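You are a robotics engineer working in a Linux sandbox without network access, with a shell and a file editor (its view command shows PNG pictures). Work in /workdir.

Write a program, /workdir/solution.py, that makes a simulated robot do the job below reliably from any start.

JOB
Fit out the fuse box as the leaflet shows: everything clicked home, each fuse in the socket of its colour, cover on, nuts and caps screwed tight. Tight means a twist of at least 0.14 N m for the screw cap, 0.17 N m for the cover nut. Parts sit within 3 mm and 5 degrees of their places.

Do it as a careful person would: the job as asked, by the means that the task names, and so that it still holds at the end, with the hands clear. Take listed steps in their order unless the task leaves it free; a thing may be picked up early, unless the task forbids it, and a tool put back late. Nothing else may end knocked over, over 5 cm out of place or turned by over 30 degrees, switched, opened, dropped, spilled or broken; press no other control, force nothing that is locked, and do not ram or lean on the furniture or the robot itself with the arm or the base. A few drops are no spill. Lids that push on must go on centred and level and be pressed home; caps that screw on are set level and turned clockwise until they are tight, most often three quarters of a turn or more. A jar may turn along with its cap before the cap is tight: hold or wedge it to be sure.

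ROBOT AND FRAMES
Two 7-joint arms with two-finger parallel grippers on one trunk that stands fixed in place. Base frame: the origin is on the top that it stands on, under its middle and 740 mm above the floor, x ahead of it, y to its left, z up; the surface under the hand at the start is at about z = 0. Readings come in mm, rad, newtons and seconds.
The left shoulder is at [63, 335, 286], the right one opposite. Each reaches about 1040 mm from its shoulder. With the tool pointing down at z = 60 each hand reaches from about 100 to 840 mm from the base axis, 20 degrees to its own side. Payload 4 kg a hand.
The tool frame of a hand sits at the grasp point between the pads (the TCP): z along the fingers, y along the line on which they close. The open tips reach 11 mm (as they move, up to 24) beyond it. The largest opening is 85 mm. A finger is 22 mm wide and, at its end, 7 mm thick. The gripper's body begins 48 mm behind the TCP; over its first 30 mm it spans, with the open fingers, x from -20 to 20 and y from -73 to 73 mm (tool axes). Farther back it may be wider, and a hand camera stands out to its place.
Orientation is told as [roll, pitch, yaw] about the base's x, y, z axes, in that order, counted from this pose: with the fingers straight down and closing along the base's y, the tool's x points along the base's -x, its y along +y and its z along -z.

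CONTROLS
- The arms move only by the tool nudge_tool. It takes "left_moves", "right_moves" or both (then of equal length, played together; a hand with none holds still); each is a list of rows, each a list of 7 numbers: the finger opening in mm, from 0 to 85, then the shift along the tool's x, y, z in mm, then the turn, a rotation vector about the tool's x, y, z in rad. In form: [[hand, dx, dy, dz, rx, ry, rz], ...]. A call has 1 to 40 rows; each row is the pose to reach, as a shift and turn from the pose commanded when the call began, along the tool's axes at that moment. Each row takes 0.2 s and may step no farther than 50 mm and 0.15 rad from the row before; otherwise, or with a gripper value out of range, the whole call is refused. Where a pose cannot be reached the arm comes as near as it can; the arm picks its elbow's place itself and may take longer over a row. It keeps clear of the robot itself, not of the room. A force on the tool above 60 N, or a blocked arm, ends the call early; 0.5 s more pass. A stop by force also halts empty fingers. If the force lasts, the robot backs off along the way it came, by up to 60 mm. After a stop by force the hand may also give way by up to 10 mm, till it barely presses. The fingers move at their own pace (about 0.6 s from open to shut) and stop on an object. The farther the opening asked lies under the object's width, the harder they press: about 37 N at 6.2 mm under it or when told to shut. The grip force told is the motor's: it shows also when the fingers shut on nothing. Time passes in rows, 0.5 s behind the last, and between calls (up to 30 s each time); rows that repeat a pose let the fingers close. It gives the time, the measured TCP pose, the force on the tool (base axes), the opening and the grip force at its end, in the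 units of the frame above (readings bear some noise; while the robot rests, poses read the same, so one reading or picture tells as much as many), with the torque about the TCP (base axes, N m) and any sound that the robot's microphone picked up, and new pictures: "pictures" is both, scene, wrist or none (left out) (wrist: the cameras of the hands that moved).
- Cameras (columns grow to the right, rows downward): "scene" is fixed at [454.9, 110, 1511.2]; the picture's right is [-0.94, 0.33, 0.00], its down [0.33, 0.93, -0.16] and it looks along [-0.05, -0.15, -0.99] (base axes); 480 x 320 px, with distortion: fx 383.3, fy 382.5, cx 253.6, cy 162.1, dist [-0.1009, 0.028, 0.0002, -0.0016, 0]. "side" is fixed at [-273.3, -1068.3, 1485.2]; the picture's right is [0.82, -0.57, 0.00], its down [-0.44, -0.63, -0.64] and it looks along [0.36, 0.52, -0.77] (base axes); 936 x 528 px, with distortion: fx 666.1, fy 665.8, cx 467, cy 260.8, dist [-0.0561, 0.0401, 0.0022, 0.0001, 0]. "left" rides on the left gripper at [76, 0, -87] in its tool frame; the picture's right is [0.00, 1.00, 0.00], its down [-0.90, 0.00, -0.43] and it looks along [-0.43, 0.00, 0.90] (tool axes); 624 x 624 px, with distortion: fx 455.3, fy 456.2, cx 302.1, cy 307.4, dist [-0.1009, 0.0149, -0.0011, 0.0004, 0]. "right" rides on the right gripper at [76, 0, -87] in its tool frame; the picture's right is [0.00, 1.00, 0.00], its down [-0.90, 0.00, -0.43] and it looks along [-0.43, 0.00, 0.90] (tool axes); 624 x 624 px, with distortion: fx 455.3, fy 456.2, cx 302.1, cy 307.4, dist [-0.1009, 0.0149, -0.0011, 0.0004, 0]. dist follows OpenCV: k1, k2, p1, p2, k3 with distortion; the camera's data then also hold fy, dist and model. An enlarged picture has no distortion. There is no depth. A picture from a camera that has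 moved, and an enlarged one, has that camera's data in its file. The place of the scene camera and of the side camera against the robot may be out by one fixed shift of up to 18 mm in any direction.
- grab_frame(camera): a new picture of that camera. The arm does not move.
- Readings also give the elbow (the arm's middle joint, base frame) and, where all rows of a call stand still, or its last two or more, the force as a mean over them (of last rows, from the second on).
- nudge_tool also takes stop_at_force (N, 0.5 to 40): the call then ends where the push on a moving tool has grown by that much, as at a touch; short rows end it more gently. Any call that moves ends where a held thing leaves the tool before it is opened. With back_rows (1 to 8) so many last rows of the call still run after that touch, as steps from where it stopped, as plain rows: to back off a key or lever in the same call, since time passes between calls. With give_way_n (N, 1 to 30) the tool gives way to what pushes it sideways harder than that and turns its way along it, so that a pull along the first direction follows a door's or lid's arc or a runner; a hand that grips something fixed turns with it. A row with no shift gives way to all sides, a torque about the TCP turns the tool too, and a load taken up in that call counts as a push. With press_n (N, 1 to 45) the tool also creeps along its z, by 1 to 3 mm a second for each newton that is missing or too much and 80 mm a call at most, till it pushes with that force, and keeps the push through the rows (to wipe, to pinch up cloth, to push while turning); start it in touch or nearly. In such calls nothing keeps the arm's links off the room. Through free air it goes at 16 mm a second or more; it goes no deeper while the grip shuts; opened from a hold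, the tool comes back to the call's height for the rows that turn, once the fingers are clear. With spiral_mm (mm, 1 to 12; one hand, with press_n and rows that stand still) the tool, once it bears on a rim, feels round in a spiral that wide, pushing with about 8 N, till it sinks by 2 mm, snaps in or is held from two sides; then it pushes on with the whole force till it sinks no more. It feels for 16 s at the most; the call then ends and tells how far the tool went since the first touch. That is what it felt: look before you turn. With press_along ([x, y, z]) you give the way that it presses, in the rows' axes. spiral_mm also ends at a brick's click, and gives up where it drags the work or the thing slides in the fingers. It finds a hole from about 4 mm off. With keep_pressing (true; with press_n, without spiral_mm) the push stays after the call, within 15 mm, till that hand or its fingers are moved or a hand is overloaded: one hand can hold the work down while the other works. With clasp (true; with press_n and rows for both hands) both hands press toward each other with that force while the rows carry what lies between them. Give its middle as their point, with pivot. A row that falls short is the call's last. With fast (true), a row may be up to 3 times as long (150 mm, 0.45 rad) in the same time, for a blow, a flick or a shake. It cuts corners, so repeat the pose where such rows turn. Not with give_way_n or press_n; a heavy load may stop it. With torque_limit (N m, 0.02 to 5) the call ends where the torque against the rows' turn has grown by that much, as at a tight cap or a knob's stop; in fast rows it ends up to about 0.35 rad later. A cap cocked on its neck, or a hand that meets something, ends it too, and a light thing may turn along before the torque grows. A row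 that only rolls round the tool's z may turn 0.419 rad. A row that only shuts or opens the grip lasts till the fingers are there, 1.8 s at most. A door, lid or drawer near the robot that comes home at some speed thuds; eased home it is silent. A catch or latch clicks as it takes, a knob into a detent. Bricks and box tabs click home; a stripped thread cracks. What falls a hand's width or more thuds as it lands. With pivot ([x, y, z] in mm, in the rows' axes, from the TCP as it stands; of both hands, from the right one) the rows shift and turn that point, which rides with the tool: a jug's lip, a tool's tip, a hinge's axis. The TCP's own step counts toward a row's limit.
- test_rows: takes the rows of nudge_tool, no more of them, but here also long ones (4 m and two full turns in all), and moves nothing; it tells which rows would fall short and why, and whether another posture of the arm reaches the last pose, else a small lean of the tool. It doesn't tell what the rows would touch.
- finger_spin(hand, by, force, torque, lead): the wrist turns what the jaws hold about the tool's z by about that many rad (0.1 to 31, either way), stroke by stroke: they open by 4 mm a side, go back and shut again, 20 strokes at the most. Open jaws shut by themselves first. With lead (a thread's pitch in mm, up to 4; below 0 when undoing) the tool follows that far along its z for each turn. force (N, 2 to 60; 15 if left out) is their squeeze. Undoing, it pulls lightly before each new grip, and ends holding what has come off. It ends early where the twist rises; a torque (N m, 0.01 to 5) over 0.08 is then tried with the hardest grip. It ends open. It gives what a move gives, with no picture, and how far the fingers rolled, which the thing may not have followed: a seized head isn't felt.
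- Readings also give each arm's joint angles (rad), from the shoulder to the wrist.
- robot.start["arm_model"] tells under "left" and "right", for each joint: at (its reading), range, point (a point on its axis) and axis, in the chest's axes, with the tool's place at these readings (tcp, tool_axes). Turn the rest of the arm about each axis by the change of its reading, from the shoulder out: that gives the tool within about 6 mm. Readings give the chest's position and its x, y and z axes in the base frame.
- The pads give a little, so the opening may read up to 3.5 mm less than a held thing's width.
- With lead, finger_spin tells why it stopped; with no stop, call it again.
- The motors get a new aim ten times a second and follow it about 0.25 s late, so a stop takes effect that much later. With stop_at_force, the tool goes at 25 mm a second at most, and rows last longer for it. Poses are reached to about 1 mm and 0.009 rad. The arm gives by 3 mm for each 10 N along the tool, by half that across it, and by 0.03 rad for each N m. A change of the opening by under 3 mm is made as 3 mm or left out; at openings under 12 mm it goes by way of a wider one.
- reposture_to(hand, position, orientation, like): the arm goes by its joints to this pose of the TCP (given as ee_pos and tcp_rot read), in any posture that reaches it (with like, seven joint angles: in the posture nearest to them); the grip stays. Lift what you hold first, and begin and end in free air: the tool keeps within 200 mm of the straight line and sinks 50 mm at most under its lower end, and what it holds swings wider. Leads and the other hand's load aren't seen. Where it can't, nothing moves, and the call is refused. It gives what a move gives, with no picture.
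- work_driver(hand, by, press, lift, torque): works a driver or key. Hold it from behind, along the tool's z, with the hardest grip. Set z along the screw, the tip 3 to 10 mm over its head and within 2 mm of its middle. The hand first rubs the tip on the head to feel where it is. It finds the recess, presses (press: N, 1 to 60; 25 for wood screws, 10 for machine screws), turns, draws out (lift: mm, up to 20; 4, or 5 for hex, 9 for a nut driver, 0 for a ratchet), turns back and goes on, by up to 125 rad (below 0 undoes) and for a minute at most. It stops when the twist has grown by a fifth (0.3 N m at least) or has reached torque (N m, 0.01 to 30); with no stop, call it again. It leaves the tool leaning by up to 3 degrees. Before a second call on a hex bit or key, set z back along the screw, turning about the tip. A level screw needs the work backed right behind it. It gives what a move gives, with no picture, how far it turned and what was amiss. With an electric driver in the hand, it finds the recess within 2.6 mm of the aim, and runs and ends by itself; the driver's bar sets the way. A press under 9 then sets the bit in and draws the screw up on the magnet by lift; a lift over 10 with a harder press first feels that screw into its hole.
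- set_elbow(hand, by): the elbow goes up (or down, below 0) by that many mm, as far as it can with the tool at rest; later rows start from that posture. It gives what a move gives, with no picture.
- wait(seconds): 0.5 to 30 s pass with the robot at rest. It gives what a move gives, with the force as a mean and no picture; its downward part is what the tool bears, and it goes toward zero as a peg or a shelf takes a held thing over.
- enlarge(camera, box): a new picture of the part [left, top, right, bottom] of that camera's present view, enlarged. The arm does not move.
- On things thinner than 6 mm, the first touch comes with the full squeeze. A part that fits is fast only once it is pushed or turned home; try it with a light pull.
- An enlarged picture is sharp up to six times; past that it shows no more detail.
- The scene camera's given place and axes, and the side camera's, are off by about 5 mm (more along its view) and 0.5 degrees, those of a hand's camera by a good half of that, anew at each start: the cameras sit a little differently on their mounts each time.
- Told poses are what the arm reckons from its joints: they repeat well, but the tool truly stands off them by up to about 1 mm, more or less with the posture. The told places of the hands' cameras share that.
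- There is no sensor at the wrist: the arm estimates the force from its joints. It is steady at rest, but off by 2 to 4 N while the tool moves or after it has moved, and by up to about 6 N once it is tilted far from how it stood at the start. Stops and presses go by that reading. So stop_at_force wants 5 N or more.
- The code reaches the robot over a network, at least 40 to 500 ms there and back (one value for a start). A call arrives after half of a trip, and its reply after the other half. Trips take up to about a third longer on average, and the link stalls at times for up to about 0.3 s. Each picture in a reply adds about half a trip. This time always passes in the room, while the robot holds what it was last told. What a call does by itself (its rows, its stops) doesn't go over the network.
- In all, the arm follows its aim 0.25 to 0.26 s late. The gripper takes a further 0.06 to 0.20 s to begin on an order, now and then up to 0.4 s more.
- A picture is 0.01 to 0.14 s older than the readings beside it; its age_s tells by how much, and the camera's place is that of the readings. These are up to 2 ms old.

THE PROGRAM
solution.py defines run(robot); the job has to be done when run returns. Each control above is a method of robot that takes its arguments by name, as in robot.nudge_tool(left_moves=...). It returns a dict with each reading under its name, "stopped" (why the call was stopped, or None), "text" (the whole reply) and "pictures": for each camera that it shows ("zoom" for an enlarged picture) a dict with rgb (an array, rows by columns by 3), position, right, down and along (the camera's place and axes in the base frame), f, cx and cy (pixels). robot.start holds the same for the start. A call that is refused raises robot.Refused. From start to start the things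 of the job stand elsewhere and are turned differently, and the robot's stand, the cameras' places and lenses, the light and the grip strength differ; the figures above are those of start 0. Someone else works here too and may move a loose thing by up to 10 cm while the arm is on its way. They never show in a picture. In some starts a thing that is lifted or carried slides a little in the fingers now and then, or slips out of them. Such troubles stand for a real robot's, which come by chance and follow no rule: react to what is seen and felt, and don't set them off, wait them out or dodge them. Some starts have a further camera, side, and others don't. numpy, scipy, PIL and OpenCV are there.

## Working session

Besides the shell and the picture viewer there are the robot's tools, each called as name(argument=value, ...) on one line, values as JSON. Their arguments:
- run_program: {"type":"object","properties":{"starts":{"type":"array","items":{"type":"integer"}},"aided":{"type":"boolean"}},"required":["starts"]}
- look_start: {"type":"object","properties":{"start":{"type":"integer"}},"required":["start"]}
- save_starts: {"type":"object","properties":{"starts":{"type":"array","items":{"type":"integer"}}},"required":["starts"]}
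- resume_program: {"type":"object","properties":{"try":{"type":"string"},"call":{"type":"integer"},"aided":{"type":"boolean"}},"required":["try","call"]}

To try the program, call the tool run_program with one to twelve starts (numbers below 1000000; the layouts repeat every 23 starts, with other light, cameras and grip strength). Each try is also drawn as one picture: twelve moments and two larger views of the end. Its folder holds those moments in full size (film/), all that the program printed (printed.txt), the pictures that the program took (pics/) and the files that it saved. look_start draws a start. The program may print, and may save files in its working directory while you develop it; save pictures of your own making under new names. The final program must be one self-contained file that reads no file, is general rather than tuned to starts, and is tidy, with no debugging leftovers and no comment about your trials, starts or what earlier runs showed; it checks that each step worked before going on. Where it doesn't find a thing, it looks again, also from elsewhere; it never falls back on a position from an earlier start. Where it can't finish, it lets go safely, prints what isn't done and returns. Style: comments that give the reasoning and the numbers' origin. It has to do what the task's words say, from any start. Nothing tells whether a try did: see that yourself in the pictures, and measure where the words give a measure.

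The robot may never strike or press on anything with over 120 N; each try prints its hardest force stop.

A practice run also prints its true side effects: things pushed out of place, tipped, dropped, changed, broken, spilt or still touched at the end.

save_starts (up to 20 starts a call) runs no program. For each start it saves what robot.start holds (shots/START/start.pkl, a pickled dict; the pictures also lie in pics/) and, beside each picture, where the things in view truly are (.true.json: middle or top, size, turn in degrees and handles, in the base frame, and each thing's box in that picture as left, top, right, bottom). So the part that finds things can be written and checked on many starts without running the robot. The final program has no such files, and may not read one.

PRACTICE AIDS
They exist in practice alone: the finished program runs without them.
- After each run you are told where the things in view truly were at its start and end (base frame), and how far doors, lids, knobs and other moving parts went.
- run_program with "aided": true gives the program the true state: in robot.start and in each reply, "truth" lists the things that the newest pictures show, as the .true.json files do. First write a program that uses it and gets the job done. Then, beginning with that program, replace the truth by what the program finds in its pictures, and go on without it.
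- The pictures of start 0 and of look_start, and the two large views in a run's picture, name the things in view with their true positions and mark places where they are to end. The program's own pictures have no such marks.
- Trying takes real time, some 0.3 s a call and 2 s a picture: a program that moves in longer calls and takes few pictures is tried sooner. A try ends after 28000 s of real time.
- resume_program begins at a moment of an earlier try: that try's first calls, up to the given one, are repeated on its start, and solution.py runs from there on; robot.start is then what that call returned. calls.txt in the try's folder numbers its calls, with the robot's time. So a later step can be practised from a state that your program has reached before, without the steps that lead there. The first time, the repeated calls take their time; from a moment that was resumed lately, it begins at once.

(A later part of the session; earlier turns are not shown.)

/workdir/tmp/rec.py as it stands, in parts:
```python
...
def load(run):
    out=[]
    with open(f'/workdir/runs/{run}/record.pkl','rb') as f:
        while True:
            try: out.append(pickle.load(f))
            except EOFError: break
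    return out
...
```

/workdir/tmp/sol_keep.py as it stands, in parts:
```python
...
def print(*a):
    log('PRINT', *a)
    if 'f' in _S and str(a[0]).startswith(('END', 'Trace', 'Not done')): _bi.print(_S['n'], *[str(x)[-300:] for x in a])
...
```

run_program(starts=[210,211,212,213,214,215,201,203,206,208], aided=false)

```text
start 210: the program ran to its end; ended at 2166 s after 702 calls; force stops 0; side effects: none; picture: runs/027_start210/film.png
truly, at the start (base frame, mm): bottle fuse middle [629.0, -226.0, 25.0], turned -33.0 degrees; bottle fuse middle [533.0, -223.0, 25.0], turned 78.0 degrees; bottle fuse middle [279.0, -244.0, 25.0], turned -42.0 degrees; bottle fuse middle [215.0, -10.0, 25.0], turned -14.0 degrees; fuse box cover middle [462.0, 406.0, 35.0], turned -178.0 degrees; screw cap middle [386.0, -127.0, 17.0], turned 94.0 degrees; screw cap middle [364.0, -201.0, 17.0], turned 12.0 degrees; screw cap middle [280.0, -441.0, 17.0], turned 32.0 degrees; screw cap middle [610.0, -430.0, 17.0], turned -76.0 degrees; main switch middle [181.0, -260.0, 18.0], turned -129.0 degrees; earth-leakage breaker middle [303.0, -135.0, 38.0], turned -73.0 degrees; staircase timer middle [365.0, -321.0, 18.0], turned -95.0 degrees; bell transformer middle [99.0, -137.0, 18.0], turned -19.0 degrees; neutral bar middle [426.0, -428.0, 7.0], turned -137.0 degrees; earth bar middle [528.0, -305.0, 7.0], turned 163.0 degrees; cable grommet middle [267.0, 245.0, 13.0], turned -110.0 degrees
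truly, at the end (base frame, mm): bottle fuse middle [441.0, 152.0, 63.0], turned -18.0 degrees; bottle fuse middle [440.0, 94.0, 63.0], turned 93.0 degrees; bottle fuse middle [441.0, 36.0, 63.0], turned -41.0 degrees; bottle fuse middle [442.0, -22.0, 63.0], turned -14.0 degrees; fuse box cover middle [375.0, 64.0, 52.0], turned -90.0 degrees; screw cap middle [441.0, 152.0, 79.0], turned 161.0 degrees; screw cap middle [441.0, 94.0, 79.0], turned 46.0 degrees; screw cap middle [441.0, 36.0, 79.0], turned 125.0 degrees; screw cap middle [441.0, -22.0, 79.0], turned -21.0 degrees; main switch middle [325.0, 123.0, 57.0], turned -90.0 degrees; earth-leakage breaker middle [325.0, 84.0, 57.0], turned -90.0 degrees; staircase timer middle [325.0, 45.0, 55.0], turned -90.0 degrees; bell transformer middle [325.0, 6.0, 52.0], turned -89.0 degrees; neutral bar middle [325.0, 168.0, 30.0], turned -90.0 degrees; earth bar middle [325.0, -38.0, 30.0], turned 90.0 degrees; cable grommet middle [395.0, 123.0, 30.0], turned -169.0 degrees
702 END sim 2166 real 3673

start 211: the program ran to its end; ended at 2151 s after 698 calls; force stops 0; side effects: none; picture: runs/027_start211/film.png
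truly, at the start (base frame, mm): bottle fuse middle [510.0, -215.0, 25.0], turned 170.0 degrees; bottle fuse middle [340.0, -281.0, 25.0], turned -156.0 degrees; bottle fuse middle [355.0, -93.0, 25.0], turned 7.0 degrees; bottle fuse middle [602.0, -94.0, 25.0], turned 102.0 degrees; fuse box cover middle [420.0, 493.0, 35.0], turned -88.0 degrees; screw cap middle [354.0, 2.0, 17.0], turned -91.0 degrees; screw cap middle [594.0, -143.0, 17.0], turned 76.0 degrees; screw cap middle [102.0, 1.0, 17.0], turned -151.0 degrees; screw cap middle [579.0, -251.0, 17.0], turned -33.0 degrees; main switch middle [325.0, -172.0, 18.0], turned -118.0 degrees; earth-leakage breaker middle [203.0, -11.0, 18.0], turned -113.0 degrees; staircase timer middle [198.0, -265.0, 18.0], turned 20.0 degrees; bell transformer middle [441.0, -336.0, 18.0], turned -19.0 degrees; neutral bar middle [250.0, -103.0, 7.0], turned 173.0 degrees; earth bar middle [92.0, -117.0, 7.0], turned 90.0 degrees; cable grommet middle [62.0, 432.0, 13.0], turned 37.0 degrees
truly, at the end (base frame, mm): bottle fuse middle [441.0, 252.0, 63.0], turned -160.0 degrees; bottle fuse middle [441.0, 194.0, 63.0], turned -126.0 degrees; bottle fuse middle [441.0, 135.0, 63.0], turned 8.0 degrees; bottle fuse middle [441.0, 78.0, 63.0], turned 117.0 degrees; fuse box cover middle [375.0, 165.0, 52.0], turned -90.0 degrees; screw cap middle [441.0, 252.0, 79.0], turned -12.0 degrees; screw cap middle [441.0, 136.0, 79.0], turned -174.0 degrees; screw cap middle [441.0, 194.0, 79.0], turned -40.0 degrees; screw cap middle [441.0, 78.0, 79.0], turned 18.0 degrees; main switch middle [325.0, 223.0, 57.0], turned -90.0 degrees; earth-leakage breaker middle [325.0, 184.0, 57.0], turned -90.0 degrees; staircase timer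 middle [325.0, 145.0, 55.0], turned -90.0 degrees; bell transformer middle [325.0, 106.0, 52.0], turned -90.0 degrees; neutral bar middle [325.0, 268.0, 30.0], turned 90.0 degrees; earth bar middle [325.0, 62.0, 30.0], turned 90.0 degrees; cable grommet middle [395.0, 223.0, 30.0], turned -9.0 degrees
698 END sim 2151 real 3640

start 212: the program ran to its end; ended at 3984 s after 1168 calls; force stops 0; side effects: none; picture: runs/027_start212/film.png
truly, at the start (base frame, mm): bottle fuse middle [506.0, 133.0, 25.0], turned 121.0 degrees; bottle fuse middle [288.0, -222.0, 25.0], turned -26.0 degrees; bottle fuse middle [246.0, 83.0, 25.0], turned 23.0 degrees; bottle fuse middle [710.0, -58.0, 25.0], turned -109.0 degrees; fuse box cover middle [424.0, 510.0, 35.0], turned -93.0 degrees; screw cap middle [516.0, 186.0, 17.0], turned 84.0 degrees; screw cap middle [705.0, -193.0, 17.0], turned 142.0 degrees; screw cap middle [375.0, -304.0, 17.0], turned 153.0 degrees; screw cap middle [590.0, -244.0, 17.0], turned 68.0 degrees; main switch middle [507.0, -339.0, 18.0], turned 77.0 degrees; earth-leakage breaker middle [133.0, 198.0, 18.0], turned 111.0 degrees; staircase timer middle [366.0, -177.0, 18.0], turned -89.0 degrees; bell transformer middle [278.0, -92.0, 18.0], turned -83.0 degrees; neutral bar middle [120.0, -75.0, 7.0], turned -171.0 degrees; earth bar middle [189.0, 1.0, 7.0], turned 39.0 degrees; cable grommet middle [153.0, 465.0, 13.0], turned 27.0 degrees
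truly, at the end (base frame, mm): bottle fuse middle [442.0, 252.0, 63.0], turned 120.0 degrees; bottle fuse middle [441.0, 194.0, 63.0], turned -71.0 degrees; bottle fuse middle [441.0, 136.0, 63.0], turned -7.0 degrees; bottle fuse middle [710.0, -58.0, 25.0], turned -109.0 degrees; fuse box cover middle [376.0, 164.0, 52.0], turned -90.0 degrees; screw cap middle [441.0, 252.0, 79.0], turned 104.0 degrees; screw cap middle [441.0, 78.0, 82.0], turned 111.0 degrees; screw cap middle [441.0, 136.0, 79.0], turned 156.0 degrees; screw cap middle [441.0, 194.0, 79.0], turned 67.0 degrees; main switch middle [325.0, 223.0, 57.0], turned -90.0 degrees; earth-leakage breaker middle [325.0, 184.0, 57.0], turned -90.0 degrees; staircase timer middle [325.0, 145.0, 55.0], turned -90.0 degrees; bell transformer middle [325.0, 106.0, 52.0], turned -90.0 degrees; neutral bar middle [325.0, 268.0, 30.0], turned 90.0 degrees; earth bar middle [325.0, 62.0, 30.0], turned 90.0 degrees; cable grommet middle [395.0, 165.0, 30.0], turned -163.0 degrees
1170 options))
                ~~~~~~~~~~~~~~~~~~~~~^^^^^^^^^^^^^^^^^^^^^^^^^^^^^^^^^^^^^^^^^^^^
  File "solution.py", line 2150, in call
    if _tm.time() - _S['t0'] > LIMIT: raise RuntimeError('time limit')
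                                      ^^^^^^^^^^^^^^^^^^^^^^^^^^^^^^^^
RuntimeError: time limit

1170 END sim 3984 real 6528 ['yellow fuse']

start 213: the program ran to its end; ended at 2343 s after 735 calls; force stops 0; side effects: none; picture: runs/027_start213/film.png
truly, at the start (base frame, mm): bottle fuse middle [365.0, -49.0, 25.0], turned -55.0 degrees; bottle fuse middle [389.0, -175.0, 25.0], turned 7.0 degrees; bottle fuse middle [439.0, -292.0, 25.0], turned 63.0 degrees; bottle fuse middle [201.0, -166.0, 25.0], turned -65.0 degrees; fuse box cover middle [531.0, 555.0, 35.0], turned -30.0 degrees; screw cap middle [320.0, -288.0, 17.0], turned 103.0 degrees; screw cap middle [300.0, -43.0, 17.0], turned 136.0 degrees; screw cap middle [521.0, -116.0, 17.0], turned 20.0 degrees; screw cap middle [699.0, -159.0, 17.0], turned -10.0 degrees; main switch middle [164.0, -65.0, 18.0], turned 51.0 degrees; earth-leakage breaker middle [150.0, 76.0, 18.0], turned -170.0 degrees; staircase timer middle [117.0, -202.0, 18.0], turned -35.0 degrees; bell transformer middle [299.0, -158.0, 18.0], turned -118.0 degrees; neutral bar middle [523.0, -354.0, 7.0], turned -132.0 degrees; earth bar middle [155.0, 194.0, 7.0], turned 92.0 degrees; cable grommet middle [252.0, 387.0, 13.0], turned -15.0 degrees
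truly, at the end (base frame, mm): bottle fuse middle [441.0, 252.0, 63.0], turned -101.0 degrees; bottle fuse middle [442.0, 194.0, 63.0], turned -23.0 degrees; bottle fuse middle [442.0, 136.0, 63.0], turned 79.0 degrees; bottle fuse middle [441.0, 78.0, 63.0], turned -55.0 degrees; fuse box cover middle [375.0, 164.0, 52.0], turned -90.0 degrees; screw cap middle [441.0, 136.0, 79.0], turned 168.0 degrees; screw cap middle [441.0, 252.0, 79.0], turned 156.0 degrees; screw cap middle [441.0, 194.0, 79.0], turned 65.0 degrees; screw cap middle [441.0, 78.0, 79.0], turned 39.0 degrees; main switch middle [325.0, 223.0, 57.0], turned -90.0 degrees; earth-leakage breaker middle [325.0, 184.0, 57.0], turned -90.0 degrees; staircase timer middle [325.0, 145.0, 55.0], turned -90.0 degrees; bell transformer middle [325.0, 106.0, 52.0], turned -90.0 degrees; neutral bar middle [325.0, 268.0, 30.0], turned -90.0 degrees; earth bar middle [325.0, 62.0, 30.0], turned -90.0 degrees; cable grommet middle [395.0, 165.0, 30.0], turned -76.0 degrees
735 END sim 2343 real 3805

start 214: the program ran to its end; ended at 2433 s after 764 calls; force stops 0; side effects: none; picture: runs/027_start214/film.png
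truly, at the start (base frame, mm): bottle fuse middle [512.0, -320.0, 25.0], turned -3.0 degrees; bottle fuse middle [205.0, -30.0, 25.0], turned 138.0 degrees; bottle fuse middle [392.0, -357.0, 25.0], turned -31.0 degrees; bottle fuse middle [164.0, -236.0, 25.0], turned -158.0 degrees; fuse box cover middle [428.0, 284.0, 35.0], turned -88.0 degrees; screw cap middle [491.0, -205.0, 17.0], turned -149.0 degrees; screw cap middle [464.0, -533.0, 17.0], turned 140.0 degrees; screw cap middle [536.0, -378.0, 17.0], turned -2.0 degrees; screw cap middle [580.0, -311.0, 17.0], turned -84.0 degrees; main switch middle [295.0, -376.0, 18.0], turned -70.0 degrees; earth-leakage breaker middle [290.0, -226.0, 38.0], turned -81.0 degrees; staircase timer middle [166.0, -456.0, 18.0], turned 51.0 degrees; bell transformer middle [367.0, -519.0, 18.0], turned 106.0 degrees; neutral bar middle [311.0, -283.0, 7.0], turned -84.0 degrees; earth bar middle [159.0, -170.0, 7.0], turned 70.0 degrees; cable grommet middle [218.0, 138.0, 13.0], turned -81.0 degrees
truly, at the end (base frame, mm): bottle fuse middle [441.0, 52.0, 63.0], turned 42.0 degrees; bottle fuse middle [441.0, -6.0, 63.0], turned 93.0 degrees; bottle fuse middle [441.0, -64.0, 63.0], turned -16.0 degrees; bottle fuse middle [441.0, -122.0, 63.0], turned -158.0 degrees; fuse box cover middle [374.0, -35.0, 52.0], turned -90.0 degrees; screw cap middle [441.0, 52.0, 79.0], turned -130.0 degrees; screw cap middle [441.0, -122.0, 79.0], turned 170.0 degrees; screw cap middle [441.0, -64.0, 79.0], turned 47.0 degrees; screw cap middle [441.0, -6.0, 79.0], turned -76.0 degrees; main switch middle [325.0, 24.0, 57.0], turned -90.0 degrees; earth-leakage breaker middle [325.0, -16.0, 57.0], turned -90.0 degrees; staircase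 timer middle [325.0, -54.0, 55.0], turned -90.0 degrees; bell transformer middle [322.0, -570.0, 34.0], turned 75.0 degrees; neutral bar middle [325.0, 68.0, 30.0], turned 90.0 degrees; earth bar middle [325.0, -138.0, 30.0], turned 90.0 degrees; cable grommet middle [395.0, 23.0, 30.0], turned -96.0 degrees
764 END sim 2432 real 3894 ['bell transformer']

start 215: the program ran to its end; ended at 1999 s after 666 calls; force stops 0; side effects: none; picture: runs/027_start215/film.png
truly, at the start (base frame, mm): bottle fuse middle [509.0, -267.0, 25.0], turned 104.0 degrees; bottle fuse middle [246.0, -79.0, 25.0], turned 79.0 degrees; bottle fuse middle [297.0, -359.0, 25.0], turned 81.0 degrees; bottle fuse middle [540.0, -423.0, 25.0], turned 119.0 degrees; fuse box cover middle [444.0, 398.0, 35.0], turned 100.0 degrees; screw cap middle [632.0, -265.0, 17.0], turned -47.0 degrees; screw cap middle [363.0, -366.0, 17.0], turned 143.0 degrees; screw cap middle [566.0, -235.0, 17.0], turned 132.0 degrees; screw cap middle [530.0, -167.0, 17.0], turned -169.0 degrees; main switch middle [412.0, -469.0, 18.0], turned 69.0 degrees; earth-leakage breaker middle [334.0, -181.0, 38.0], turned -96.0 degrees; staircase timer middle [207.0, -416.0, 18.0], turned -79.0 degrees; bell transformer middle [362.0, -255.0, 34.0], turned -106.0 degrees; neutral bar middle [115.0, -61.0, 7.0], turned 91.0 degrees; earth bar middle [155.0, -166.0, 7.0], turned -63.0 degrees; cable grommet middle [252.0, 412.0, 13.0], turned -141.0 degrees
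truly, at the end (base frame, mm): bottle fuse middle [442.0, 102.0, 63.0], turned 134.0 degrees; bottle fuse middle [441.0, 44.0, 63.0], turned 64.0 degrees; bottle fuse middle [441.0, -14.0, 63.0], turned 141.0 degrees; bottle fuse middle [441.0, -73.0, 63.0], turned 150.0 degrees; fuse box cover middle [375.0, 14.0, 52.0], turned -90.0 degrees; screw cap middle [441.0, -14.0, 79.0], turned -28.0 degrees; screw cap middle [441.0, -72.0, 79.0], turned -138.0 degrees; screw cap middle [441.0, 44.0, 79.0], turned -165.0 degrees; screw cap middle [441.0, 102.0, 79.0], turned -60.0 degrees; main switch middle [325.0, 73.0, 57.0], turned -90.0 degrees; earth-leakage breaker middle [325.0, 34.0, 57.0], turned -90.0 degrees; staircase timer middle [325.0, -5.0, 55.0], turned -90.0 degrees; bell transformer middle [325.0, -44.0, 52.0], turned -90.0 degrees; neutral bar middle [325.0, 118.0, 30.0], turned 90.0 degrees; earth bar middle [325.0, -88.0, 30.0], turned -90.0 degrees; cable grommet middle [395.0, 15.0, 30.0], turned -14.0 degrees
666 END sim 1998 real 3396

start 201: the program ran to its end; ended at 3299 s after 1018 calls; force stops 0; side effects: none; picture: runs/027_start201/film.png
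truly, at the start (base frame, mm): bottle fuse middle [268.0, -141.0, 25.0], turned 103.0 degrees; bottle fuse middle [523.0, 27.0, 25.0], turned 169.0 degrees; bottle fuse middle [533.0, -90.0, 25.0], turned 137.0 degrees; bottle fuse middle [504.0, -40.0, 25.0], turned 150.0 degrees; fuse box cover middle [488.0, 558.0, 35.0], turned 152.0 degrees; screw cap middle [261.0, -40.0, 17.0], turned -7.0 degrees; screw cap middle [316.0, -322.0, 17.0], turned -112.0 degrees; screw cap middle [666.0, -121.0, 17.0], turned -87.0 degrees; screw cap middle [487.0, -266.0, 17.0], turned -5.0 degrees; main switch middle [367.0, -90.0, 18.0], turned -23.0 degrees; earth-leakage breaker middle [81.0, -162.0, 18.0], turned 98.0 degrees; staircase timer middle [604.0, -294.0, 18.0], turned 103.0 degrees; bell transformer middle [138.0, -20.0, 18.0], turned -133.0 degrees; neutral bar middle [218.0, -232.0, 7.0], turned 111.0 degrees; earth bar middle [349.0, -234.0, 7.0], turned -43.0 degrees; cable grommet middle [169.0, 332.0, 13.0], turned -14.0 degrees
truly, at the end (base frame, mm): bottle fuse middle [441.0, 252.0, 63.0], turned 87.0 degrees; bottle fuse middle [441.0, 194.0, 63.0], turned 169.0 degrees; bottle fuse middle [441.0, 136.0, 63.0], turned -49.0 degrees; bottle fuse middle [441.0, 78.0, 63.0], turned 150.0 degrees; fuse box cover middle [376.0, 164.0, 52.0], turned -90.0 degrees; screw cap middle [441.0, 252.0, 79.0], turned 9.0 degrees; screw cap middle [441.0, 78.0, 79.0], turned -80.0 degrees; screw cap middle [441.0, 194.0, 79.0], turned 175.0 degrees; screw cap middle [441.0, 136.0, 79.0], turned 0.0 degrees; main switch middle [325.0, 223.0, 57.0], turned -90.0 degrees; earth-leakage breaker middle [325.0, 184.0, 57.0], turned -90.0 degrees; staircase timer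 middle [325.0, 145.0, 55.0], turned -90.0 degrees; bell transformer middle [325.0, 106.0, 52.0], turned -90.0 degrees; neutral bar middle [325.0, 268.0, 30.0], turned -90.0 degrees; earth bar middle [325.0, 62.0, 30.0], turned 90.0 degrees; cable grommet middle [395.0, 165.0, 30.0], turned 101.0 degrees
1018 END sim 3299 real 5581

start 203: the program ran to its end; ended at 3739 s after 1059 calls; force stops 0; side effects: none; picture: runs/027_start203/film.png
truly, at the start (base frame, mm): bottle fuse middle [242.0, -221.0, 25.0], turned 2.0 degrees; bottle fuse middle [329.0, -275.0, 25.0], turned -147.0 degrees; bottle fuse middle [353.0, -225.0, 25.0], turned -124.0 degrees; bottle fuse middle [383.0, -271.0, 25.0], turned 179.0 degrees; fuse box cover middle [491.0, 370.0, 35.0], turned 70.0 degrees; screw cap middle [125.0, -163.0, 17.0], turned 7.0 degrees; screw cap middle [316.0, -538.0, 17.0], turned -153.0 degrees; screw cap middle [682.0, -294.0, 17.0], turned -18.0 degrees; screw cap middle [598.0, -477.0, 17.0], turned 81.0 degrees; main switch middle [557.0, -310.0, 18.0], turned 82.0 degrees; earth-leakage breaker middle [157.0, -393.0, 18.0], turned -174.0 degrees; staircase timer middle [420.0, -524.0, 18.0], turned -52.0 degrees; bell transformer middle [352.0, -377.0, 18.0], turned -129.0 degrees; neutral bar middle [500.0, -202.0, 7.0], turned 96.0 degrees; earth bar middle [171.0, -264.0, 7.0], turned 136.0 degrees; cable grommet middle [132.0, 178.0, 13.0], turned 104.0 degrees
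truly, at the end (base frame, mm): bottle fuse middle [441.0, 52.0, 63.0], turned 2.0 degrees; bottle fuse middle [441.0, -6.0, 63.0], turned -127.0 degrees; bottle fuse middle [442.0, -64.0, 63.0], turned -114.0 degrees; bottle fuse middle [441.0, -122.0, 63.0], turned -12.0 degrees; fuse box cover middle [406.0, -34.0, 81.0], turned -90.0 degrees; screw cap middle [125.0, -163.0, 17.0], turned 7.0 degrees; screw cap middle [316.0, -538.0, 17.0], turned -153.0 degrees; screw cap middle [682.0, -294.0, 17.0], turned -18.0 degrees; screw cap middle [598.0, -477.0, 17.0], turned 81.0 degrees; main switch middle [325.0, 23.0, 57.0], turned -90.0 degrees; earth-leakage breaker middle [325.0, -16.0, 57.0], turned -90.0 degrees; staircase timer middle [325.0, -55.0, 55.0], turned -90.0 degrees; bell transformer middle [325.0, -94.0, 52.0], turned -90.0 degrees; neutral bar middle [325.0, 68.0, 30.0], turned 90.0 degrees; earth bar middle [325.0, -138.0, 30.0], turned -90.0 degrees; cable grommet middle [395.0, -35.0, 30.0], turned 165.0 degrees
1057 Not done: cap, cap, cap, cap
1059 END sim 3739 real 6452 ['cover', 'nut', 'nut', 'cap']

start 206: the program ran to its end; ended at 3119 s after 894 calls; force stops 0; side effects: none; picture: runs/027_start206/film.png
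truly, at the start (base frame, mm): bottle fuse middle [510.0, 86.0, 25.0], turned -40.0 degrees; bottle fuse middle [211.0, 75.0, 25.0], turned -56.0 degrees; bottle fuse middle [182.0, -208.0, 25.0], turned 78.0 degrees; bottle fuse middle [505.0, 154.0, 25.0], turned -106.0 degrees; fuse box cover middle [415.0, 502.0, 35.0], turned -99.0 degrees; screw cap middle [175.0, -143.0, 17.0], turned -175.0 degrees; screw cap middle [656.0, -95.0, 17.0], turned -127.0 degrees; screw cap middle [537.0, -266.0, 17.0], turned -122.0 degrees; screw cap middle [464.0, -356.0, 17.0], turned 42.0 degrees; main switch middle [338.0, -247.0, 18.0], turned -105.0 degrees; earth-leakage breaker middle [309.0, -123.0, 18.0], turned -86.0 degrees; staircase timer middle [631.0, -311.0, 18.0], turned 95.0 degrees; bell transformer middle [152.0, -26.0, 18.0], turned -129.0 degrees; neutral bar middle [565.0, -127.0, 7.0], turned -171.0 degrees; earth bar middle [184.0, 158.0, 7.0], turned -131.0 degrees; cable grommet middle [251.0, 695.0, 13.0], turned -42.0 degrees
truly, at the end (base frame, mm): bottle fuse middle [377.0, 190.0, 32.0], turned 111.0 degrees; bottle fuse middle [441.0, 194.0, 63.0], turned -117.0 degrees; bottle fuse middle [441.0, 136.0, 63.0], turned 77.0 degrees; bottle fuse middle [440.0, 78.0, 63.0], turned -179.0 degrees; fuse box cover middle [375.0, 165.0, 52.0], turned -90.0 degrees; screw cap middle [541.0, 240.0, 17.0], turned -26.0 degrees; screw cap middle [441.0, 194.0, 79.0], turned -64.0 degrees; screw cap middle [441.0, 136.0, 79.0], turned -71.0 degrees; screw cap middle [441.0, 78.0, 79.0], turned 91.0 degrees; main switch middle [325.0, 223.0, 57.0], turned -90.0 degrees; earth-leakage breaker middle [325.0, 184.0, 57.0], turned -90.0 degrees; staircase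 timer middle [325.0, 145.0, 55.0], turned -90.0 degrees; bell transformer middle [325.0, 106.0, 52.0], turned -90.0 degrees; neutral bar middle [325.0, 268.0, 30.0], turned 90.0 degrees; earth bar middle [325.0, 62.0, 30.0], turned -90.0 degrees; cable grommet middle [395.0, 107.0, 30.0], turned 123.0 degrees
894 END sim 3119 real 5381 ['green fuse', 'cap']

start 208: the program ran to its end; ended at 3076 s after 874 calls; force stops 0; side effects: none; picture: runs/027_start208/film.png
truly, at the start (base frame, mm): bottle fuse middle [477.0, -1.0, 25.0], turned -14.0 degrees; bottle fuse middle [552.0, -402.0, 25.0], turned 10.0 degrees; bottle fuse middle [270.0, -346.0, 25.0], turned -57.0 degrees; bottle fuse middle [234.0, -238.0, 25.0], turned 129.0 degrees; fuse box cover middle [334.0, 345.0, 35.0], turned -98.0 degrees; screw cap middle [470.0, -251.0, 17.0], turned -18.0 degrees; screw cap middle [543.0, -245.0, 17.0], turned -65.0 degrees; screw cap middle [291.0, -255.0, 17.0], turned 175.0 degrees; screw cap middle [618.0, -273.0, 17.0], turned 108.0 degrees; main switch middle [162.0, -415.0, 18.0], turned -24.0 degrees; earth-leakage breaker middle [118.0, -64.0, 18.0], turned 179.0 degrees; staircase timer middle [473.0, -492.0, 18.0], turned -67.0 degrees; bell transformer middle [47.0, -171.0, 18.0], turned 97.0 degrees; neutral bar middle [480.0, -383.0, 7.0], turned -71.0 degrees; earth bar middle [149.0, -202.0, 7.0], turned 177.0 degrees; cable grommet middle [73.0, 250.0, 13.0], turned 44.0 degrees
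truly, at the end (base frame, mm): bottle fuse middle [392.0, 102.0, 63.0], turned -14.0 degrees; bottle fuse middle [334.0, 41.0, 41.0], turned -24.0 degrees; bottle fuse middle [391.0, -14.0, 63.0], turned -118.0 degrees; bottle fuse middle [391.0, -73.0, 63.0], turned 127.0 degrees; fuse box cover middle [325.0, 15.0, 52.0], turned -90.0 degrees; screw cap middle [391.0, 44.0, 79.0], turned 34.0 degrees; screw cap middle [391.0, -14.0, 79.0], turned -48.0 degrees; screw cap middle [391.0, 102.0, 79.0], turned 178.0 degrees; screw cap middle [391.0, -72.0, 79.0], turned 141.0 degrees; main switch middle [275.0, 73.0, 57.0], turned -90.0 degrees; earth-leakage breaker middle [275.0, 34.0, 57.0], turned -90.0 degrees; staircase timer middle [275.0, -5.0, 55.0], turned -90.0 degrees; bell transformer middle [275.0, -44.0, 52.0], turned -90.0 degrees; neutral bar middle [275.0, 118.0, 30.0], turned -90.0 degrees; earth bar middle [275.0, -88.0, 30.0], turned -90.0 degrees; cable grommet middle [345.0, 73.0, 30.0], turned 89.0 degrees
874 END sim 3076 real 5247 ['red fuse']
```

```bash
cd /workdir/runs; awk '/STEP yellow/{f=1} f{print} /FAILED/{exit}' 027_start212/log.txt | cut -c1-200 | head -90; echo; awk '/STEP bell/{f=1} f{print} /FAILED/{exit}' 027_start214/log.txt | cut -c1-200 | head -90
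```

```text
 536 1354.5 STEP yellow fuse real 2443 cpu 432 MB 376
 573 1487.1 PRINT yellow fuse: no yellow fuse is to be found
 587 1526.5    refused: it found no way there; nothing moved
 611 1622.2 PRINT yellow fuse: no yellow fuse is to be found
 639 1723.5    found yellow fuse [259. 363.  25.] up 1.0 quality 0.50 []
 639 1723.5   plan left [220. -80.   0.] lean 30 30 opening 37.0  cost 22.0 12.2
 641 1735.2    close look (array([-9.6,  1.7, -6.3]), 'up -0.6 quality 0.31', 2, 'FREE')
 642 1735.2 PRINT yellow fuse: the yellow fuse isn't where it was
 649 1757.5    fallen yellow fuse None
 659 1792.9    fallen yellow fuse None
 685 1882.5    found yellow fuse [524. 275.  25.] up 1.0 quality 0.38 []
 685 1882.5   plan left final lean 0 0 opening 37.0  cost 18.0 3.1
 687 1891.9    close look (array([  1.2, -21.3,  -0.4]), 'up -0.9 quality 0.46', 2, 'FREE')
 687 1891.9   plan left [198. -93.  10.] lean 22 45 opening 37.0 RESCUE 4 cost 28.0 35.4
 689 1919.0    close look (array([-1.5, -0.6, -3. ]), 'up -1.0 quality 0.66', 3, 'FREE')
 689 1919.0 PRINT yellow fuse: the yellow fuse can't be gripped where it is
 734 2084.8 PRINT yellow fuse: no yellow fuse is to be found
 770 2201.7 PRINT yellow fuse: no yellow fuse is to be found
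 783 2236.7    refused: it found no way there; nothing moved
 807 2332.7 PRINT yellow fuse: no yellow fuse is to be found
 840 2452.8    refused: it found no way there; nothing moved
 844 2468.7 PRINT yellow fuse: no yellow fuse is to be found
 879 2607.2 PRINT yellow fuse: no yellow fuse is to be found
 914 2723.8 PRINT yellow fuse: no yellow fuse is to be found
 950 2843.5 PRINT yellow fuse: no yellow fuse is to be found
 978 2942.7    found yellow fuse [225. 353.  25.] up 1.0 quality 0.40 []
 978 2942.7   plan right final lean 0 0 opening 37.0  cost 19.4 5.0
 983 2955.0    close look (array([ 7.3, 11.3, -3.8]), 'up -1.0 quality 0.50', 2, 'FREE')
 983 2955.0   plan left [242. -67.  10.] lean 46 30 opening 37.0 RESCUE 6 cost 45.7 36.9
 989 2998.9    close look (array([ 0.7, -0.8,  3.4]), 'up -0.9 quality 0.12', 3, 'FREE')
 990 2998.9 PRINT yellow fuse: the yellow fuse isn't where it was
 991 3007.3 FAILED yellow fuse

 300  762.0 STEP bell transformer real 1327 cpu 159 MB 289
 300  762.0   plan left [  40. -140.    0.] lean 30 60 opening 61.0  cost 7.0 24.0
 306  779.7    close look (array([ 0.1,  0. , -0. ]), 'up -0.0 quality 0.58', 2, '')
 306  779.7   plan left [  40. -140.    0.] lean 30 60 opening 61.0  cost 4.0 24.0
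 309  791.5    close look (array([ 0.4, -1. ,  0.1]), 'up 0.0 quality 0.82', 3, '')
 311  802.1    shown 1.00 of 1.00
 311  802.1    last look [-0.8  0.4 -0. ] 0.000 support 0.74
 314  809.5 PRINT bell transformer: the left hand fell short of its aim (None)
 315  809.5    refused: it found no way there; nothing moved
 317  813.3    refused: it found no way there; nothing moved
 319  816.7    refused: it found no way there; nothing moved
 320  821.6 PRINT bell transformer: the left hand fell short of its aim (None)
 322  827.4 PRINT bell transformer: the left hand fell short of its aim (None)
 325  833.1 PRINT bell transformer: the left hand fell short of its aim (None)
 329  842.1 PRINT bell transformer: the left hand fell short of its aim (None)
 334  853.0 PRINT bell transformer: the left hand fell short of its aim (None)
 335  855.1    !! nudge_tool stopped in row 3 (left hand): the arm was blocked; the commanded pose is now the measured one None
 337  856.7    refused: it found no way there; nothing moved
 338  856.7    refused: it found no way there; nothing moved
 339  856.7    refused: it found no way there; nothing moved
 340  856.7    refused: it found no way there; nothing moved
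 341  856.7    refused: it found no way there; nothing moved
 341  856.7 PRINT bell transformer: the left arm finds no clear way
 343  863.8 PRINT bell transformer: the left hand fell short of its aim (None)
 347  874.4 PRINT bell transformer: the left hand fell short of its aim (None)
 348  877.6 PRINT bell transformer: the left hand fell short of its aim (None)
 349  879.4 PRINT bell transformer: the left hand fell short of its aim (None)
 350  884.0 PRINT bell transformer: the left hand fell short of its aim (None)
 351  886.3    !! reposture_to stopped (left hand): the arm was blocked; the commanded pose is now the measured one None
 351  886.3 PRINT bell transformer: the left hand fell short of its aim (stopped (left hand): the arm was blocked; the commanded pose is now the measured one)
 352  890.8 PRINT bell transformer: the left hand fell short of its aim (None)
 353  895.6 PRINT bell transformer: the left hand fell short of its aim (None)
 354  895.6    refused: it found no way there; nothing moved
 355  895.6    refused: it found no way there; nothing moved
 356  899.4    !! reposture_to stopped (left hand): the arm was blocked; the commanded pose is now the measured one None
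 356  899.4 PRINT bell transformer: the left hand fell short of its aim (stopped (left hand): the arm was blocked; the commanded pose is now the measured one)
 357  901.4    !! nudge_tool stopped in row 3 (left hand): the arm was blocked; the commanded pose is now the measured one None
 361  912.7    refused: it found no way there; nothing moved
 362  912.7    refused: it found no way there; nothing moved
 363  912.7    refused: it found no way there; nothing moved
 364  912.7    refused: it found no way there; nothing moved
 365  912.7    refused: it found no way there; nothing moved
 365  912.7 PRINT bell transformer: the left arm finds no clear way
 366  912.7    refused: it found no way there; nothing moved
 367  912.7    refused: it found no way there; nothing moved
 368  912.7    refused: it found no way there; nothing moved
 369  918.4 PRINT bell transformer: the left hand fell short of its aim (None)
 371  919.9    refused: it found no way there; nothing moved
 377  929.2    refused: it found no way there; nothing moved
 378  929.2    refused: it found no way there; nothing moved
 381  939.8 PRINT bell transformer: the left hand fell short of its aim (None)
 382  942.0    !! nudge_tool stopped in row 4 (left hand): the arm was blocked; the commanded pose is now the measured one None
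 386  954.5 PRINT bell transformer: the left hand fell short of its aim (None)
 387  956.5    !! nudge_tool stopped in row 3 (left hand): the arm was blocked; the commanded pose is now the measured one None
 391  964.0 PRINT bell transformer: the left hand fell short of its aim (None)
 393  970.4 PRINT bell transformer: the left hand fell short of its aim (None)
 394  973.6    !! reposture_to stopped (left hand): the arm was blocked; the commanded pose is now the measured one None
 394  973.6 PRINT bell transformer: the left hand fell short of its aim (stopped (left hand): the arm was blocked; the commanded pose is now the measured one)
 395  975.9 PRINT bell transformer: the left hand fell short of its aim (None)
 395  975.9 FAILED bell transformer
```

```bash
cd /workdir/runs; for s in 210 211 212 213 214 215; do echo == $s; grep -E 'PRINT|!!.*(left the|thud|crack|force on the tool (rose|was)|above)|bare|SURVEY' 027_start$s/log.txt | cut -c1-170 | awk '{k=$4 $5 $6 $7 $8 $9; if(c[k]++<2) print}' | head -14; done
```

```text
== 210
  39  169.8 SURVEY 20 missing [] colours (1, 0, 2, 3) least q 0.58
 531 1333.7    !! nudge_tool stopped in row 4 (right hand): the held thing left the tool; the commanded pose is now the measured one None
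 531 1333.7 PRINT nut: the nut slipped out of the fingers
 563 1391.2    !! reposture_to stopped (right hand): the held thing left the tool; the commanded pose is now the measured one thud
 563 1391.2 PRINT nut: the nut slipped out of the fingers
 702 2165.5 PRINT END sim 2166 real 3673 
== 211
  37  160.4 SURVEY 20 missing [] colours (1, 0, 2, 3) least q 0.69
 698 2151.1 PRINT END sim 2151 real 3640 
== 212
  64  267.0 SURVEY 19 missing ['yellow fuse'] colours (1, 0, 2, 3) least q 0.71
 237  612.8 PRINT neutral bar: the neutral bar has been moved
 573 1487.1 PRINT yellow fuse: no yellow fuse is to be found
 611 1622.2 PRINT yellow fuse: no yellow fuse is to be found
 642 1735.2 PRINT yellow fuse: the yellow fuse isn't where it was
 689 1919.0 PRINT yellow fuse: the yellow fuse can't be gripped where it is
 990 2998.9 PRINT yellow fuse: the yellow fuse isn't where it was
1170 3983.8 PRINT Traceback (most recent call last):
1170 3983.8 PRINT END sim 3984 real 6528 ['yellow fuse']
== 213
  40  167.1 SURVEY 20 missing [] colours (1, 0, 2, 3) least q 0.53
 107  286.0    !! reposture_to stopped (left hand): the held thing left the tool; the commanded pose is now the measured one thud
 107  286.0 PRINT grommet: the grommet slipped out of the fingers
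 196  506.5 PRINT earth bar: the earth bar has been moved
 735 2342.7 PRINT END sim 2343 real 3805 
== 214
  40  179.8 SURVEY 20 missing [] colours (1, 0, 2, 3) least q 0.54
 314  809.5 PRINT bell transformer: the left hand fell short of its aim (None)
 320  821.6 PRINT bell transformer: the left hand fell short of its aim (None)
 341  856.7 PRINT bell transformer: the left arm finds no clear way
 365  912.7 PRINT bell transformer: the left arm finds no clear way
 398  984.4 PRINT green fuse: the left hand fell short of its aim (None)
 401  990.8 PRINT green fuse: the left hand fell short of its aim (None)
 428 1042.3 PRINT green fuse: the left arm finds no clear way
 731 2269.3 PRINT cap: the cap has been moved
 764 2432.4 PRINT END sim 2432 real 3894 ['bell transformer']
== 215
  41  155.3 SURVEY 20 missing [] colours (1, 0, 2, 3) least q 0.65
 177  412.7 PRINT earth bar: the earth bar doesn't click home
 269  644.7 PRINT main switch: the left hand fell short of its aim (None)
 275  654.9 PRINT main switch: the left hand fell short of its aim (None)
 666 1998.5 PRINT END sim 1998 real 3396 
```

```bash
cd /workdir/tmp; python rec.py 027_start214 300 336 | cut -c1-210; python - <<'E'
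from rec import *
r=load('027_start214')
for i in range(306,336):
    n,k,x=r[i]
    if isinstance(x,dict) and 'left_joint angles' in x: print(i,n[:5],np.round(x['left_joint angles'],2),x['left_elbow'], 'like' in k and np.round(k['like'],2))
print(r[306][2]['right_joint angles'],r[306][2]['right_elbow'], r[0][2]['arm_model']['left']['range'])
E
```

```text
300 grab_frame right
301 repos right {'position': [528.06, -238.63, 407.44], 'orientation': [0.52, 0.35, -1.3]} 
      t 766.9 pos [528.4, -239.1, 407.0] rot [0.52, 0.344, -1.3] F [0.3, 0.5, -1.2] open 85.3 0.0 | None None
302 repos right {'position': [465.36, -328.71, 1122.21], 'orientation': [2.08, -0.38, -1.78]} 
      t 771.5 pos [465.5, -329.2, 1122.1] rot [2.084, -0.381, -1.78] F [1.2, 3.3, 3.7] open 85.3 0.0 | None None
303 repos left {'position': [706.5, -110.57, 690.02], 'orientation': [-1.16, 0.77, 1.24]} 
      t 774.7 pos [706.6, -111.3, 690.3] rot [-1.162, 0.768, 1.244] F [-2.7, 2.3, 0.8] open 85.3 0.2 | None None
304 repos left {'position': [342.3, -433.67, 150.0], 'orientation': [-0.0, 0.52, 1.85]} 
      t 777.8 pos [341.6, -433.7, 149.9] rot [0.0, 0.522, 1.854] F [1.2, 1.0, -0.1] open 85.3 0.2 | None None
305 nudge left {'left_moves': '1 rows last [85.0, -14.48, 0.0, 25.07, -0.0, -0.0, -0.0]'} 
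      t 779.7 pos [342.2, -433.8, 121.2] rot [0.002, 0.522, 1.854] F [-0.4, 0.8, -0.3] open 85.3 0.1 | None None
306 grab_frame left
307 repos left {'position': [342.58, -433.58, 150.0], 'orientation': [0.0, 0.52, 1.85]} 
      t 790.3 pos [341.9, -433.4, 150.1] rot [0.002, 0.522, 1.854] F [-1.0, 0.6, -0.7] open 85.3 0.1 | None None
308 nudge left {'left_moves': '1 rows last [85.0, -14.5, -0.0, 25.11, -0.0, -0.0, -0.0]'} 
      t 791.5 pos [342.6, -434.5, 123.1] rot [0.002, 0.525, 1.854] F [-0.9, 0.4, -0.3] open 85.3 0.4 | None None
309 grab_frame left
310 nudge left {'left_moves': '3 rows last [61.0, 0.98, 0.22, 73.73, 0.0, -0.0, -0.01]'} 
      t 802.1 pos [352.3, -470.0, 58.8] rot [0.003, 0.525, 1.862] F [-1.7, 0.8, -1.0] open 61.3 0.1 | None None
311 grab_frame left
312 nudge left {'left_moves': '3 rows last [61.0, -0.53, 0.69, 36.48, 0.0, 0.0, -0.0]', 'stop_at_force': 8} 
      t 806.0 pos [357.1, -487.3, 25.8] rot [0.003, 0.524, 1.862] F [0.2, 0.5, 0.3] open 61.3 0.0 | None None
313 nudge left {'left_moves': '1 rows last [0.0, 0.0, 0.0, 0.0, 0.0, 0.0, 0.0]'} 
      t 807.8 pos [357.6, -487.4, 26.5] rot [0.0, 0.526, 1.86] F [-0.5, 0.6, 0.7] open 45.1 34.0 | None None
314 nudge left {'left_moves': '4 rows last [0.0, 55.53, -0.69, -94.98, -0.0, -0.0, 0.0]'} 
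      t 809.5 pos [358.8, -490.2, 149.6] rot [-0.002, 0.537, 1.861] F [-0.6, 0.4, 1.4] open 45.1 34.1 | None None
315 reposture_to left {'position': [320.0, -572.18, 176.89], 'orientation': [0.0, -1.05, -1.57]} REFUSED it found no way there; nothing moved
316 repos left {'position': [308.31, -523.14, 146.98], 'orientation': [0.54, 0.38, 2.57]} 
      t 813.3 pos [308.4, -523.5, 149.2] rot [0.546, 0.384, 2.567] F [-1.1, 0.4, -2.8] open 45.1 33.7 | None None
317 reposture_to left {'position': [320.0, -572.18, 176.89], 'orientation': [0.0, -1.05, -1.57]} REFUSED it found no way there; nothing moved
318 repos left {'position': [286.22, -543.46, 154.84], 'orientation': [0.77, 0.04, 2.98]} 
      t 816.7 pos [285.8, -543.6, 156.0] rot [0.768, 0.038, 2.976] F [0.3, 1.5, -3.6] open 45.1 34.1 | None None
319 reposture_to left {'position': [320.0, -572.18, 176.89], 'orientation': [0.0, -1.05, -1.57]} REFUSED it found no way there; nothing moved
320 repos left {'position': [296.75, -571.54, 174.14], 'orientation': [0.53, -0.89, -2.3]} 
      t 821.6 pos [297.4, -572.6, 181.1] rot [0.541, -0.892, -2.302] F [-1.2, -0.1, -2.3] open 45.1 33.6 | None None
321 repos left {'position': [297.97, -592.44, 176.89], 'orientation': [-0.0, -1.05, -1.31]} 
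      t 825.9 pos [298.6, -592.4, 176.8] rot [0.008, -1.049, -1.32] F [-1.5, 0.5, -2.7] open 45.1 33.7 | None None
322 nudge left {'left_moves': '3 rows last [0.0, 77.94, -0.0, 45.0, -0.0, 0.0, -0.0]'} 
      t 827.4 pos [298.0, -589.0, 69.1] rot [0.0, -1.03, -1.309] F [-1.0, -0.5, -3.9] open 45.1 33.9 | None None
323 nudge left {'left_moves': '4 rows last [0.0, -77.16, -0.0, -46.33, -0.0, 0.0, 0.0]'} 
      t 829.1 pos [298.7, -591.4, 188.3] rot [-0.005, -1.052, -1.306] F [-1.0, 1.1, 0.5] open 45.1 33.4 | None None
324 repos left {'position': [317.97, -592.44, 176.89], 'orientation': [-0.0, -1.05, -1.31]} 
      t 831.6 pos [317.8, -592.7, 176.2] rot [0.007, -1.045, -1.309] F [-2.0, 1.4, -3.8] open 45.1 34.1 | None None
325 nudge left {'left_moves': '3 rows last [0.0, 77.94, -0.0, 45.0, -0.0, 0.0, -0.0]'} 
      t 833.1 pos [318.5, -587.7, 67.0] rot [0.016, -1.032, -1.325] F [-1.5, -0.9, -3.0] open 45.1 33.6 | None None
326 nudge left {'left_moves': '4 rows last [0.0, -77.25, 0.74, -46.17, -0.0, -0.0, -0.0]'} 
      t 834.8 pos [318.1, -592.6, 188.9] rot [0.005, -1.059, -1.316] F [-1.4, -0.1, 0.9] open 45.1 33.9 | None None
327 repos left {'position': [220.0, -572.18, 246.89], 'orientation': [0.0, -1.05, -1.57]} 
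      t 838.3 pos [220.4, -572.0, 246.5] rot [-0.007, -1.047, -1.565] F [-1.0, 0.7, -4.7] open 45.1 34.1 | None None
328 repos left {'position': [220.0, -572.18, 176.89], 'orientation': [0.0, -1.05, -1.57]} 
      t 840.5 pos [219.9, -572.3, 176.1] rot [0.0, -1.044, -1.569] F [-1.0, 1.3, -2.8] open 45.1 34.0 | None None
329 nudge left {'left_moves': '3 rows last [0.0, 77.94, 0.0, 45.0, 0.0, 0.0, -0.0]'} 
      t 842.1 pos [221.3, -573.8, 94.0] rot [0.005, -1.054, -1.574] F [-0.7, -0.7, -1.4] open 45.1 33.4 | None None
330 nudge left {'left_moves': '3 rows last [0.0, -78.25, 0.22, -44.47, 0.0, 0.0, 0.0]'} 
      t 843.6 pos [219.9, -572.5, 174.3] rot [0.0, -1.044, -1.571] F [-1.0, -0.1, -3.0] open 45.1 33.3 | None None
331 repos left {'position': [208.63, -605.05, 203.4], 'orientation': [-0.05, -1.17, -1.54]} 
      t 846.6 pos [208.7, -604.8, 202.8] rot [-0.047, -1.168, -1.544] F [-3.0, 1.5, -3.5] open 45.1 33.7 | None None
332 repos left {'position': [281.19, -593.46, 193.87], 'orientation': [0.18, -1.13, -1.54]} 
      t 848.4 pos [281.2, -593.0, 193.6] rot [0.169, -1.128, -1.532] F [-1.3, 0.0, -3.0] open 45.1 33.3 | None None
333 repos left {'position': [317.97, -592.44, 176.89], 'orientation': [0.0, -1.05, -1.31]} 
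      t 851.5 pos [317.8, -592.3, 176.5] rot [0.002, -1.049, -1.312] F [-1.2, 0.6, -3.0] open 45.1 33.6 | None None
334 nudge left {'left_moves': '3 rows last [0.0, 77.94, 0.0, 45.0, 0.0, 0.0, 0.0]'} 
      t 853.0 pos [314.0, -590.5, 72.3] rot [-0.006, -1.031, -1.307] F [-1.2, 0.3, -2.2] open 45.1 33.4 | None None
335 nudge left {'left_moves': '3 rows last [0.0, -77.2, -0.28, -46.26, 0.0, -0.0, 0.0]'} 
      t 855.1 pos [312.2, -580.0, 99.0] rot [-0.026, -0.97, -1.288] F [1.0, -1.1, -3.1] open 45.1 33.9 | stopped in row 3 (left hand): the arm was blocked; the commanded pose is now the measured one None
336 nudge left {'left_moves': '3 rows last [0.0, -0.0, -0.0, -90.0, -0.0, 0.0, -0.0]'} 
      t 856.7 pos [296.2, -512.0, 179.6] rot [-0.017, -1.0, -1.293] F [-0.7, 1.1, -2.0] open 45.1 33.6 | None None
307 repos [ 1.19  1.02 -0.01  0.83 -0.05  0.77  0.12] [197.1, -1.0, 506.0] [ 1.19  1.02 -0.01  0.84 -0.05  0.77  0.12]
308 nudge [ 1.19  1.05 -0.02  0.87 -0.05  0.7   0.13] [199.9, -5.9, 497.1] False
310 nudge [ 1.2   1.24 -0.01  0.64 -0.05  0.74  0.11] [208.1, -39.0, 422.9] False
312 nudge [ 1.21  1.36 -0.    0.47 -0.05  0.79  0.1 ] [212.1, -52.0, 374.0] False
313 nudge [ 1.21  1.36  0.    0.47 -0.05  0.79  0.1 ] [211.1, -52.2, 375.0] False
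314 nudge [ 1.21  1.26  0.    0.31 -0.04  1.04  0.09] [208.2, -42.1, 415.1] False
316 repos [ 1.2   1.24 -0.    0.42 -0.3   0.88 -0.4 ] [208.1, -39.9, 422.1] [ 1.21  1.24  0.05  0.42 -0.35  0.89 -0.4 ]
318 repos [ 1.2   1.23  0.01  0.5  -0.5   0.78 -0.78] [207.2, -38.0, 427.0] [ 1.21  1.23  0.04  0.5  -0.54  0.78 -0.76]
320 repos [ 1.23  1.19  0.14  0.68 -1.08  0.53 -1.59] [195.9, -36.9, 440.2] [ 1.23  1.2   0.13  0.68 -1.07  0.53 -1.58]
321 repos [ 1.49  1.22  0.57  0.76 -1.25  0.3  -2.36] [97.0, -64.9, 427.0] [ 1.51  1.23  0.64  0.76 -1.32  0.33 -2.35]
322 nudge [ 1.42  1.35  0.32  0.75 -1.47  0.13 -1.96] [127.1, -75.1, 377.9] False
323 nudge [ 1.5   1.21  0.6   0.76 -1.26  0.32 -2.37] [93.8, -63.0, 432.1] False
324 repos [ 1.56  1.32  1.    0.72 -1.64  0.49 -2.35] [72.0, -78.9, 386.0] [ 1.58  1.34  1.1   0.73 -1.74  0.53 -2.35]
325 nudge [ 1.54  1.45  0.92  0.73 -1.9   0.39 -2.06] [80.0, -88.0, 329.9] False
326 nudge [ 1.56  1.3   1.    0.74 -1.67  0.49 -2.31] [72.0, -77.0, 393.0] False
327 repos [ 1.39  1.02  0.19  0.9  -1.13  0.36 -2.05] [129.0, -22.0, 506.0] [ 1.4   1.02  0.2   0.9  -1.14  0.36 -2.04]
328 repos [ 1.31  1.1  -0.04  0.95 -1.24  0.2  -1.75] [163.9, -31.1, 475.9] [ 1.3   1.1  -0.06  0.95 -1.23  0.2  -1.75]
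329 nudge [ 1.09  1.32 -0.65  0.93 -1.09 -0.1  -1.37] [254.2, -27.9, 392.0] False
330 nudge [ 1.3   1.11 -0.06  0.94 -1.2   0.19 -1.78] [166.0, -31.0, 473.8] False
331 repos [ 1.23  1.18 -0.31  0.85 -1.41  0.11 -1.4 ] [196.0, -32.9, 450.1] [ 1.23  1.17 -0.29  0.85 -1.42  0.12 -1.4 ]
332 repos [ 1.22  1.18 -0.31  0.85 -1.43 -0.12 -1.37] [198.0, -32.0, 450.0] [ 1.23  1.17 -0.29  0.85 -1.42 -0.12 -1.4 ]
333 repos [ 1.11  1.29 -0.7   0.69 -1.8  -0.34 -0.74] [245.2, -28.0, 407.0] [ 1.11  1.29 -0.7   0.68 -1.81 -0.35 -0.73]
334 nudge [ 1.16  1.4  -0.5   0.69 -1.63 -0.2  -1.06] [231.0, -47.2, 360.1] False
335 nudge [ 1.11  1.37 -0.69  0.7  -1.78 -0.34 -0.77] [250.2, -35.0, 375.2] FalseTraceback (most recent call last):
  File "<stdin>", line 6, in <module>
KeyError: 'right_joint angles'
```

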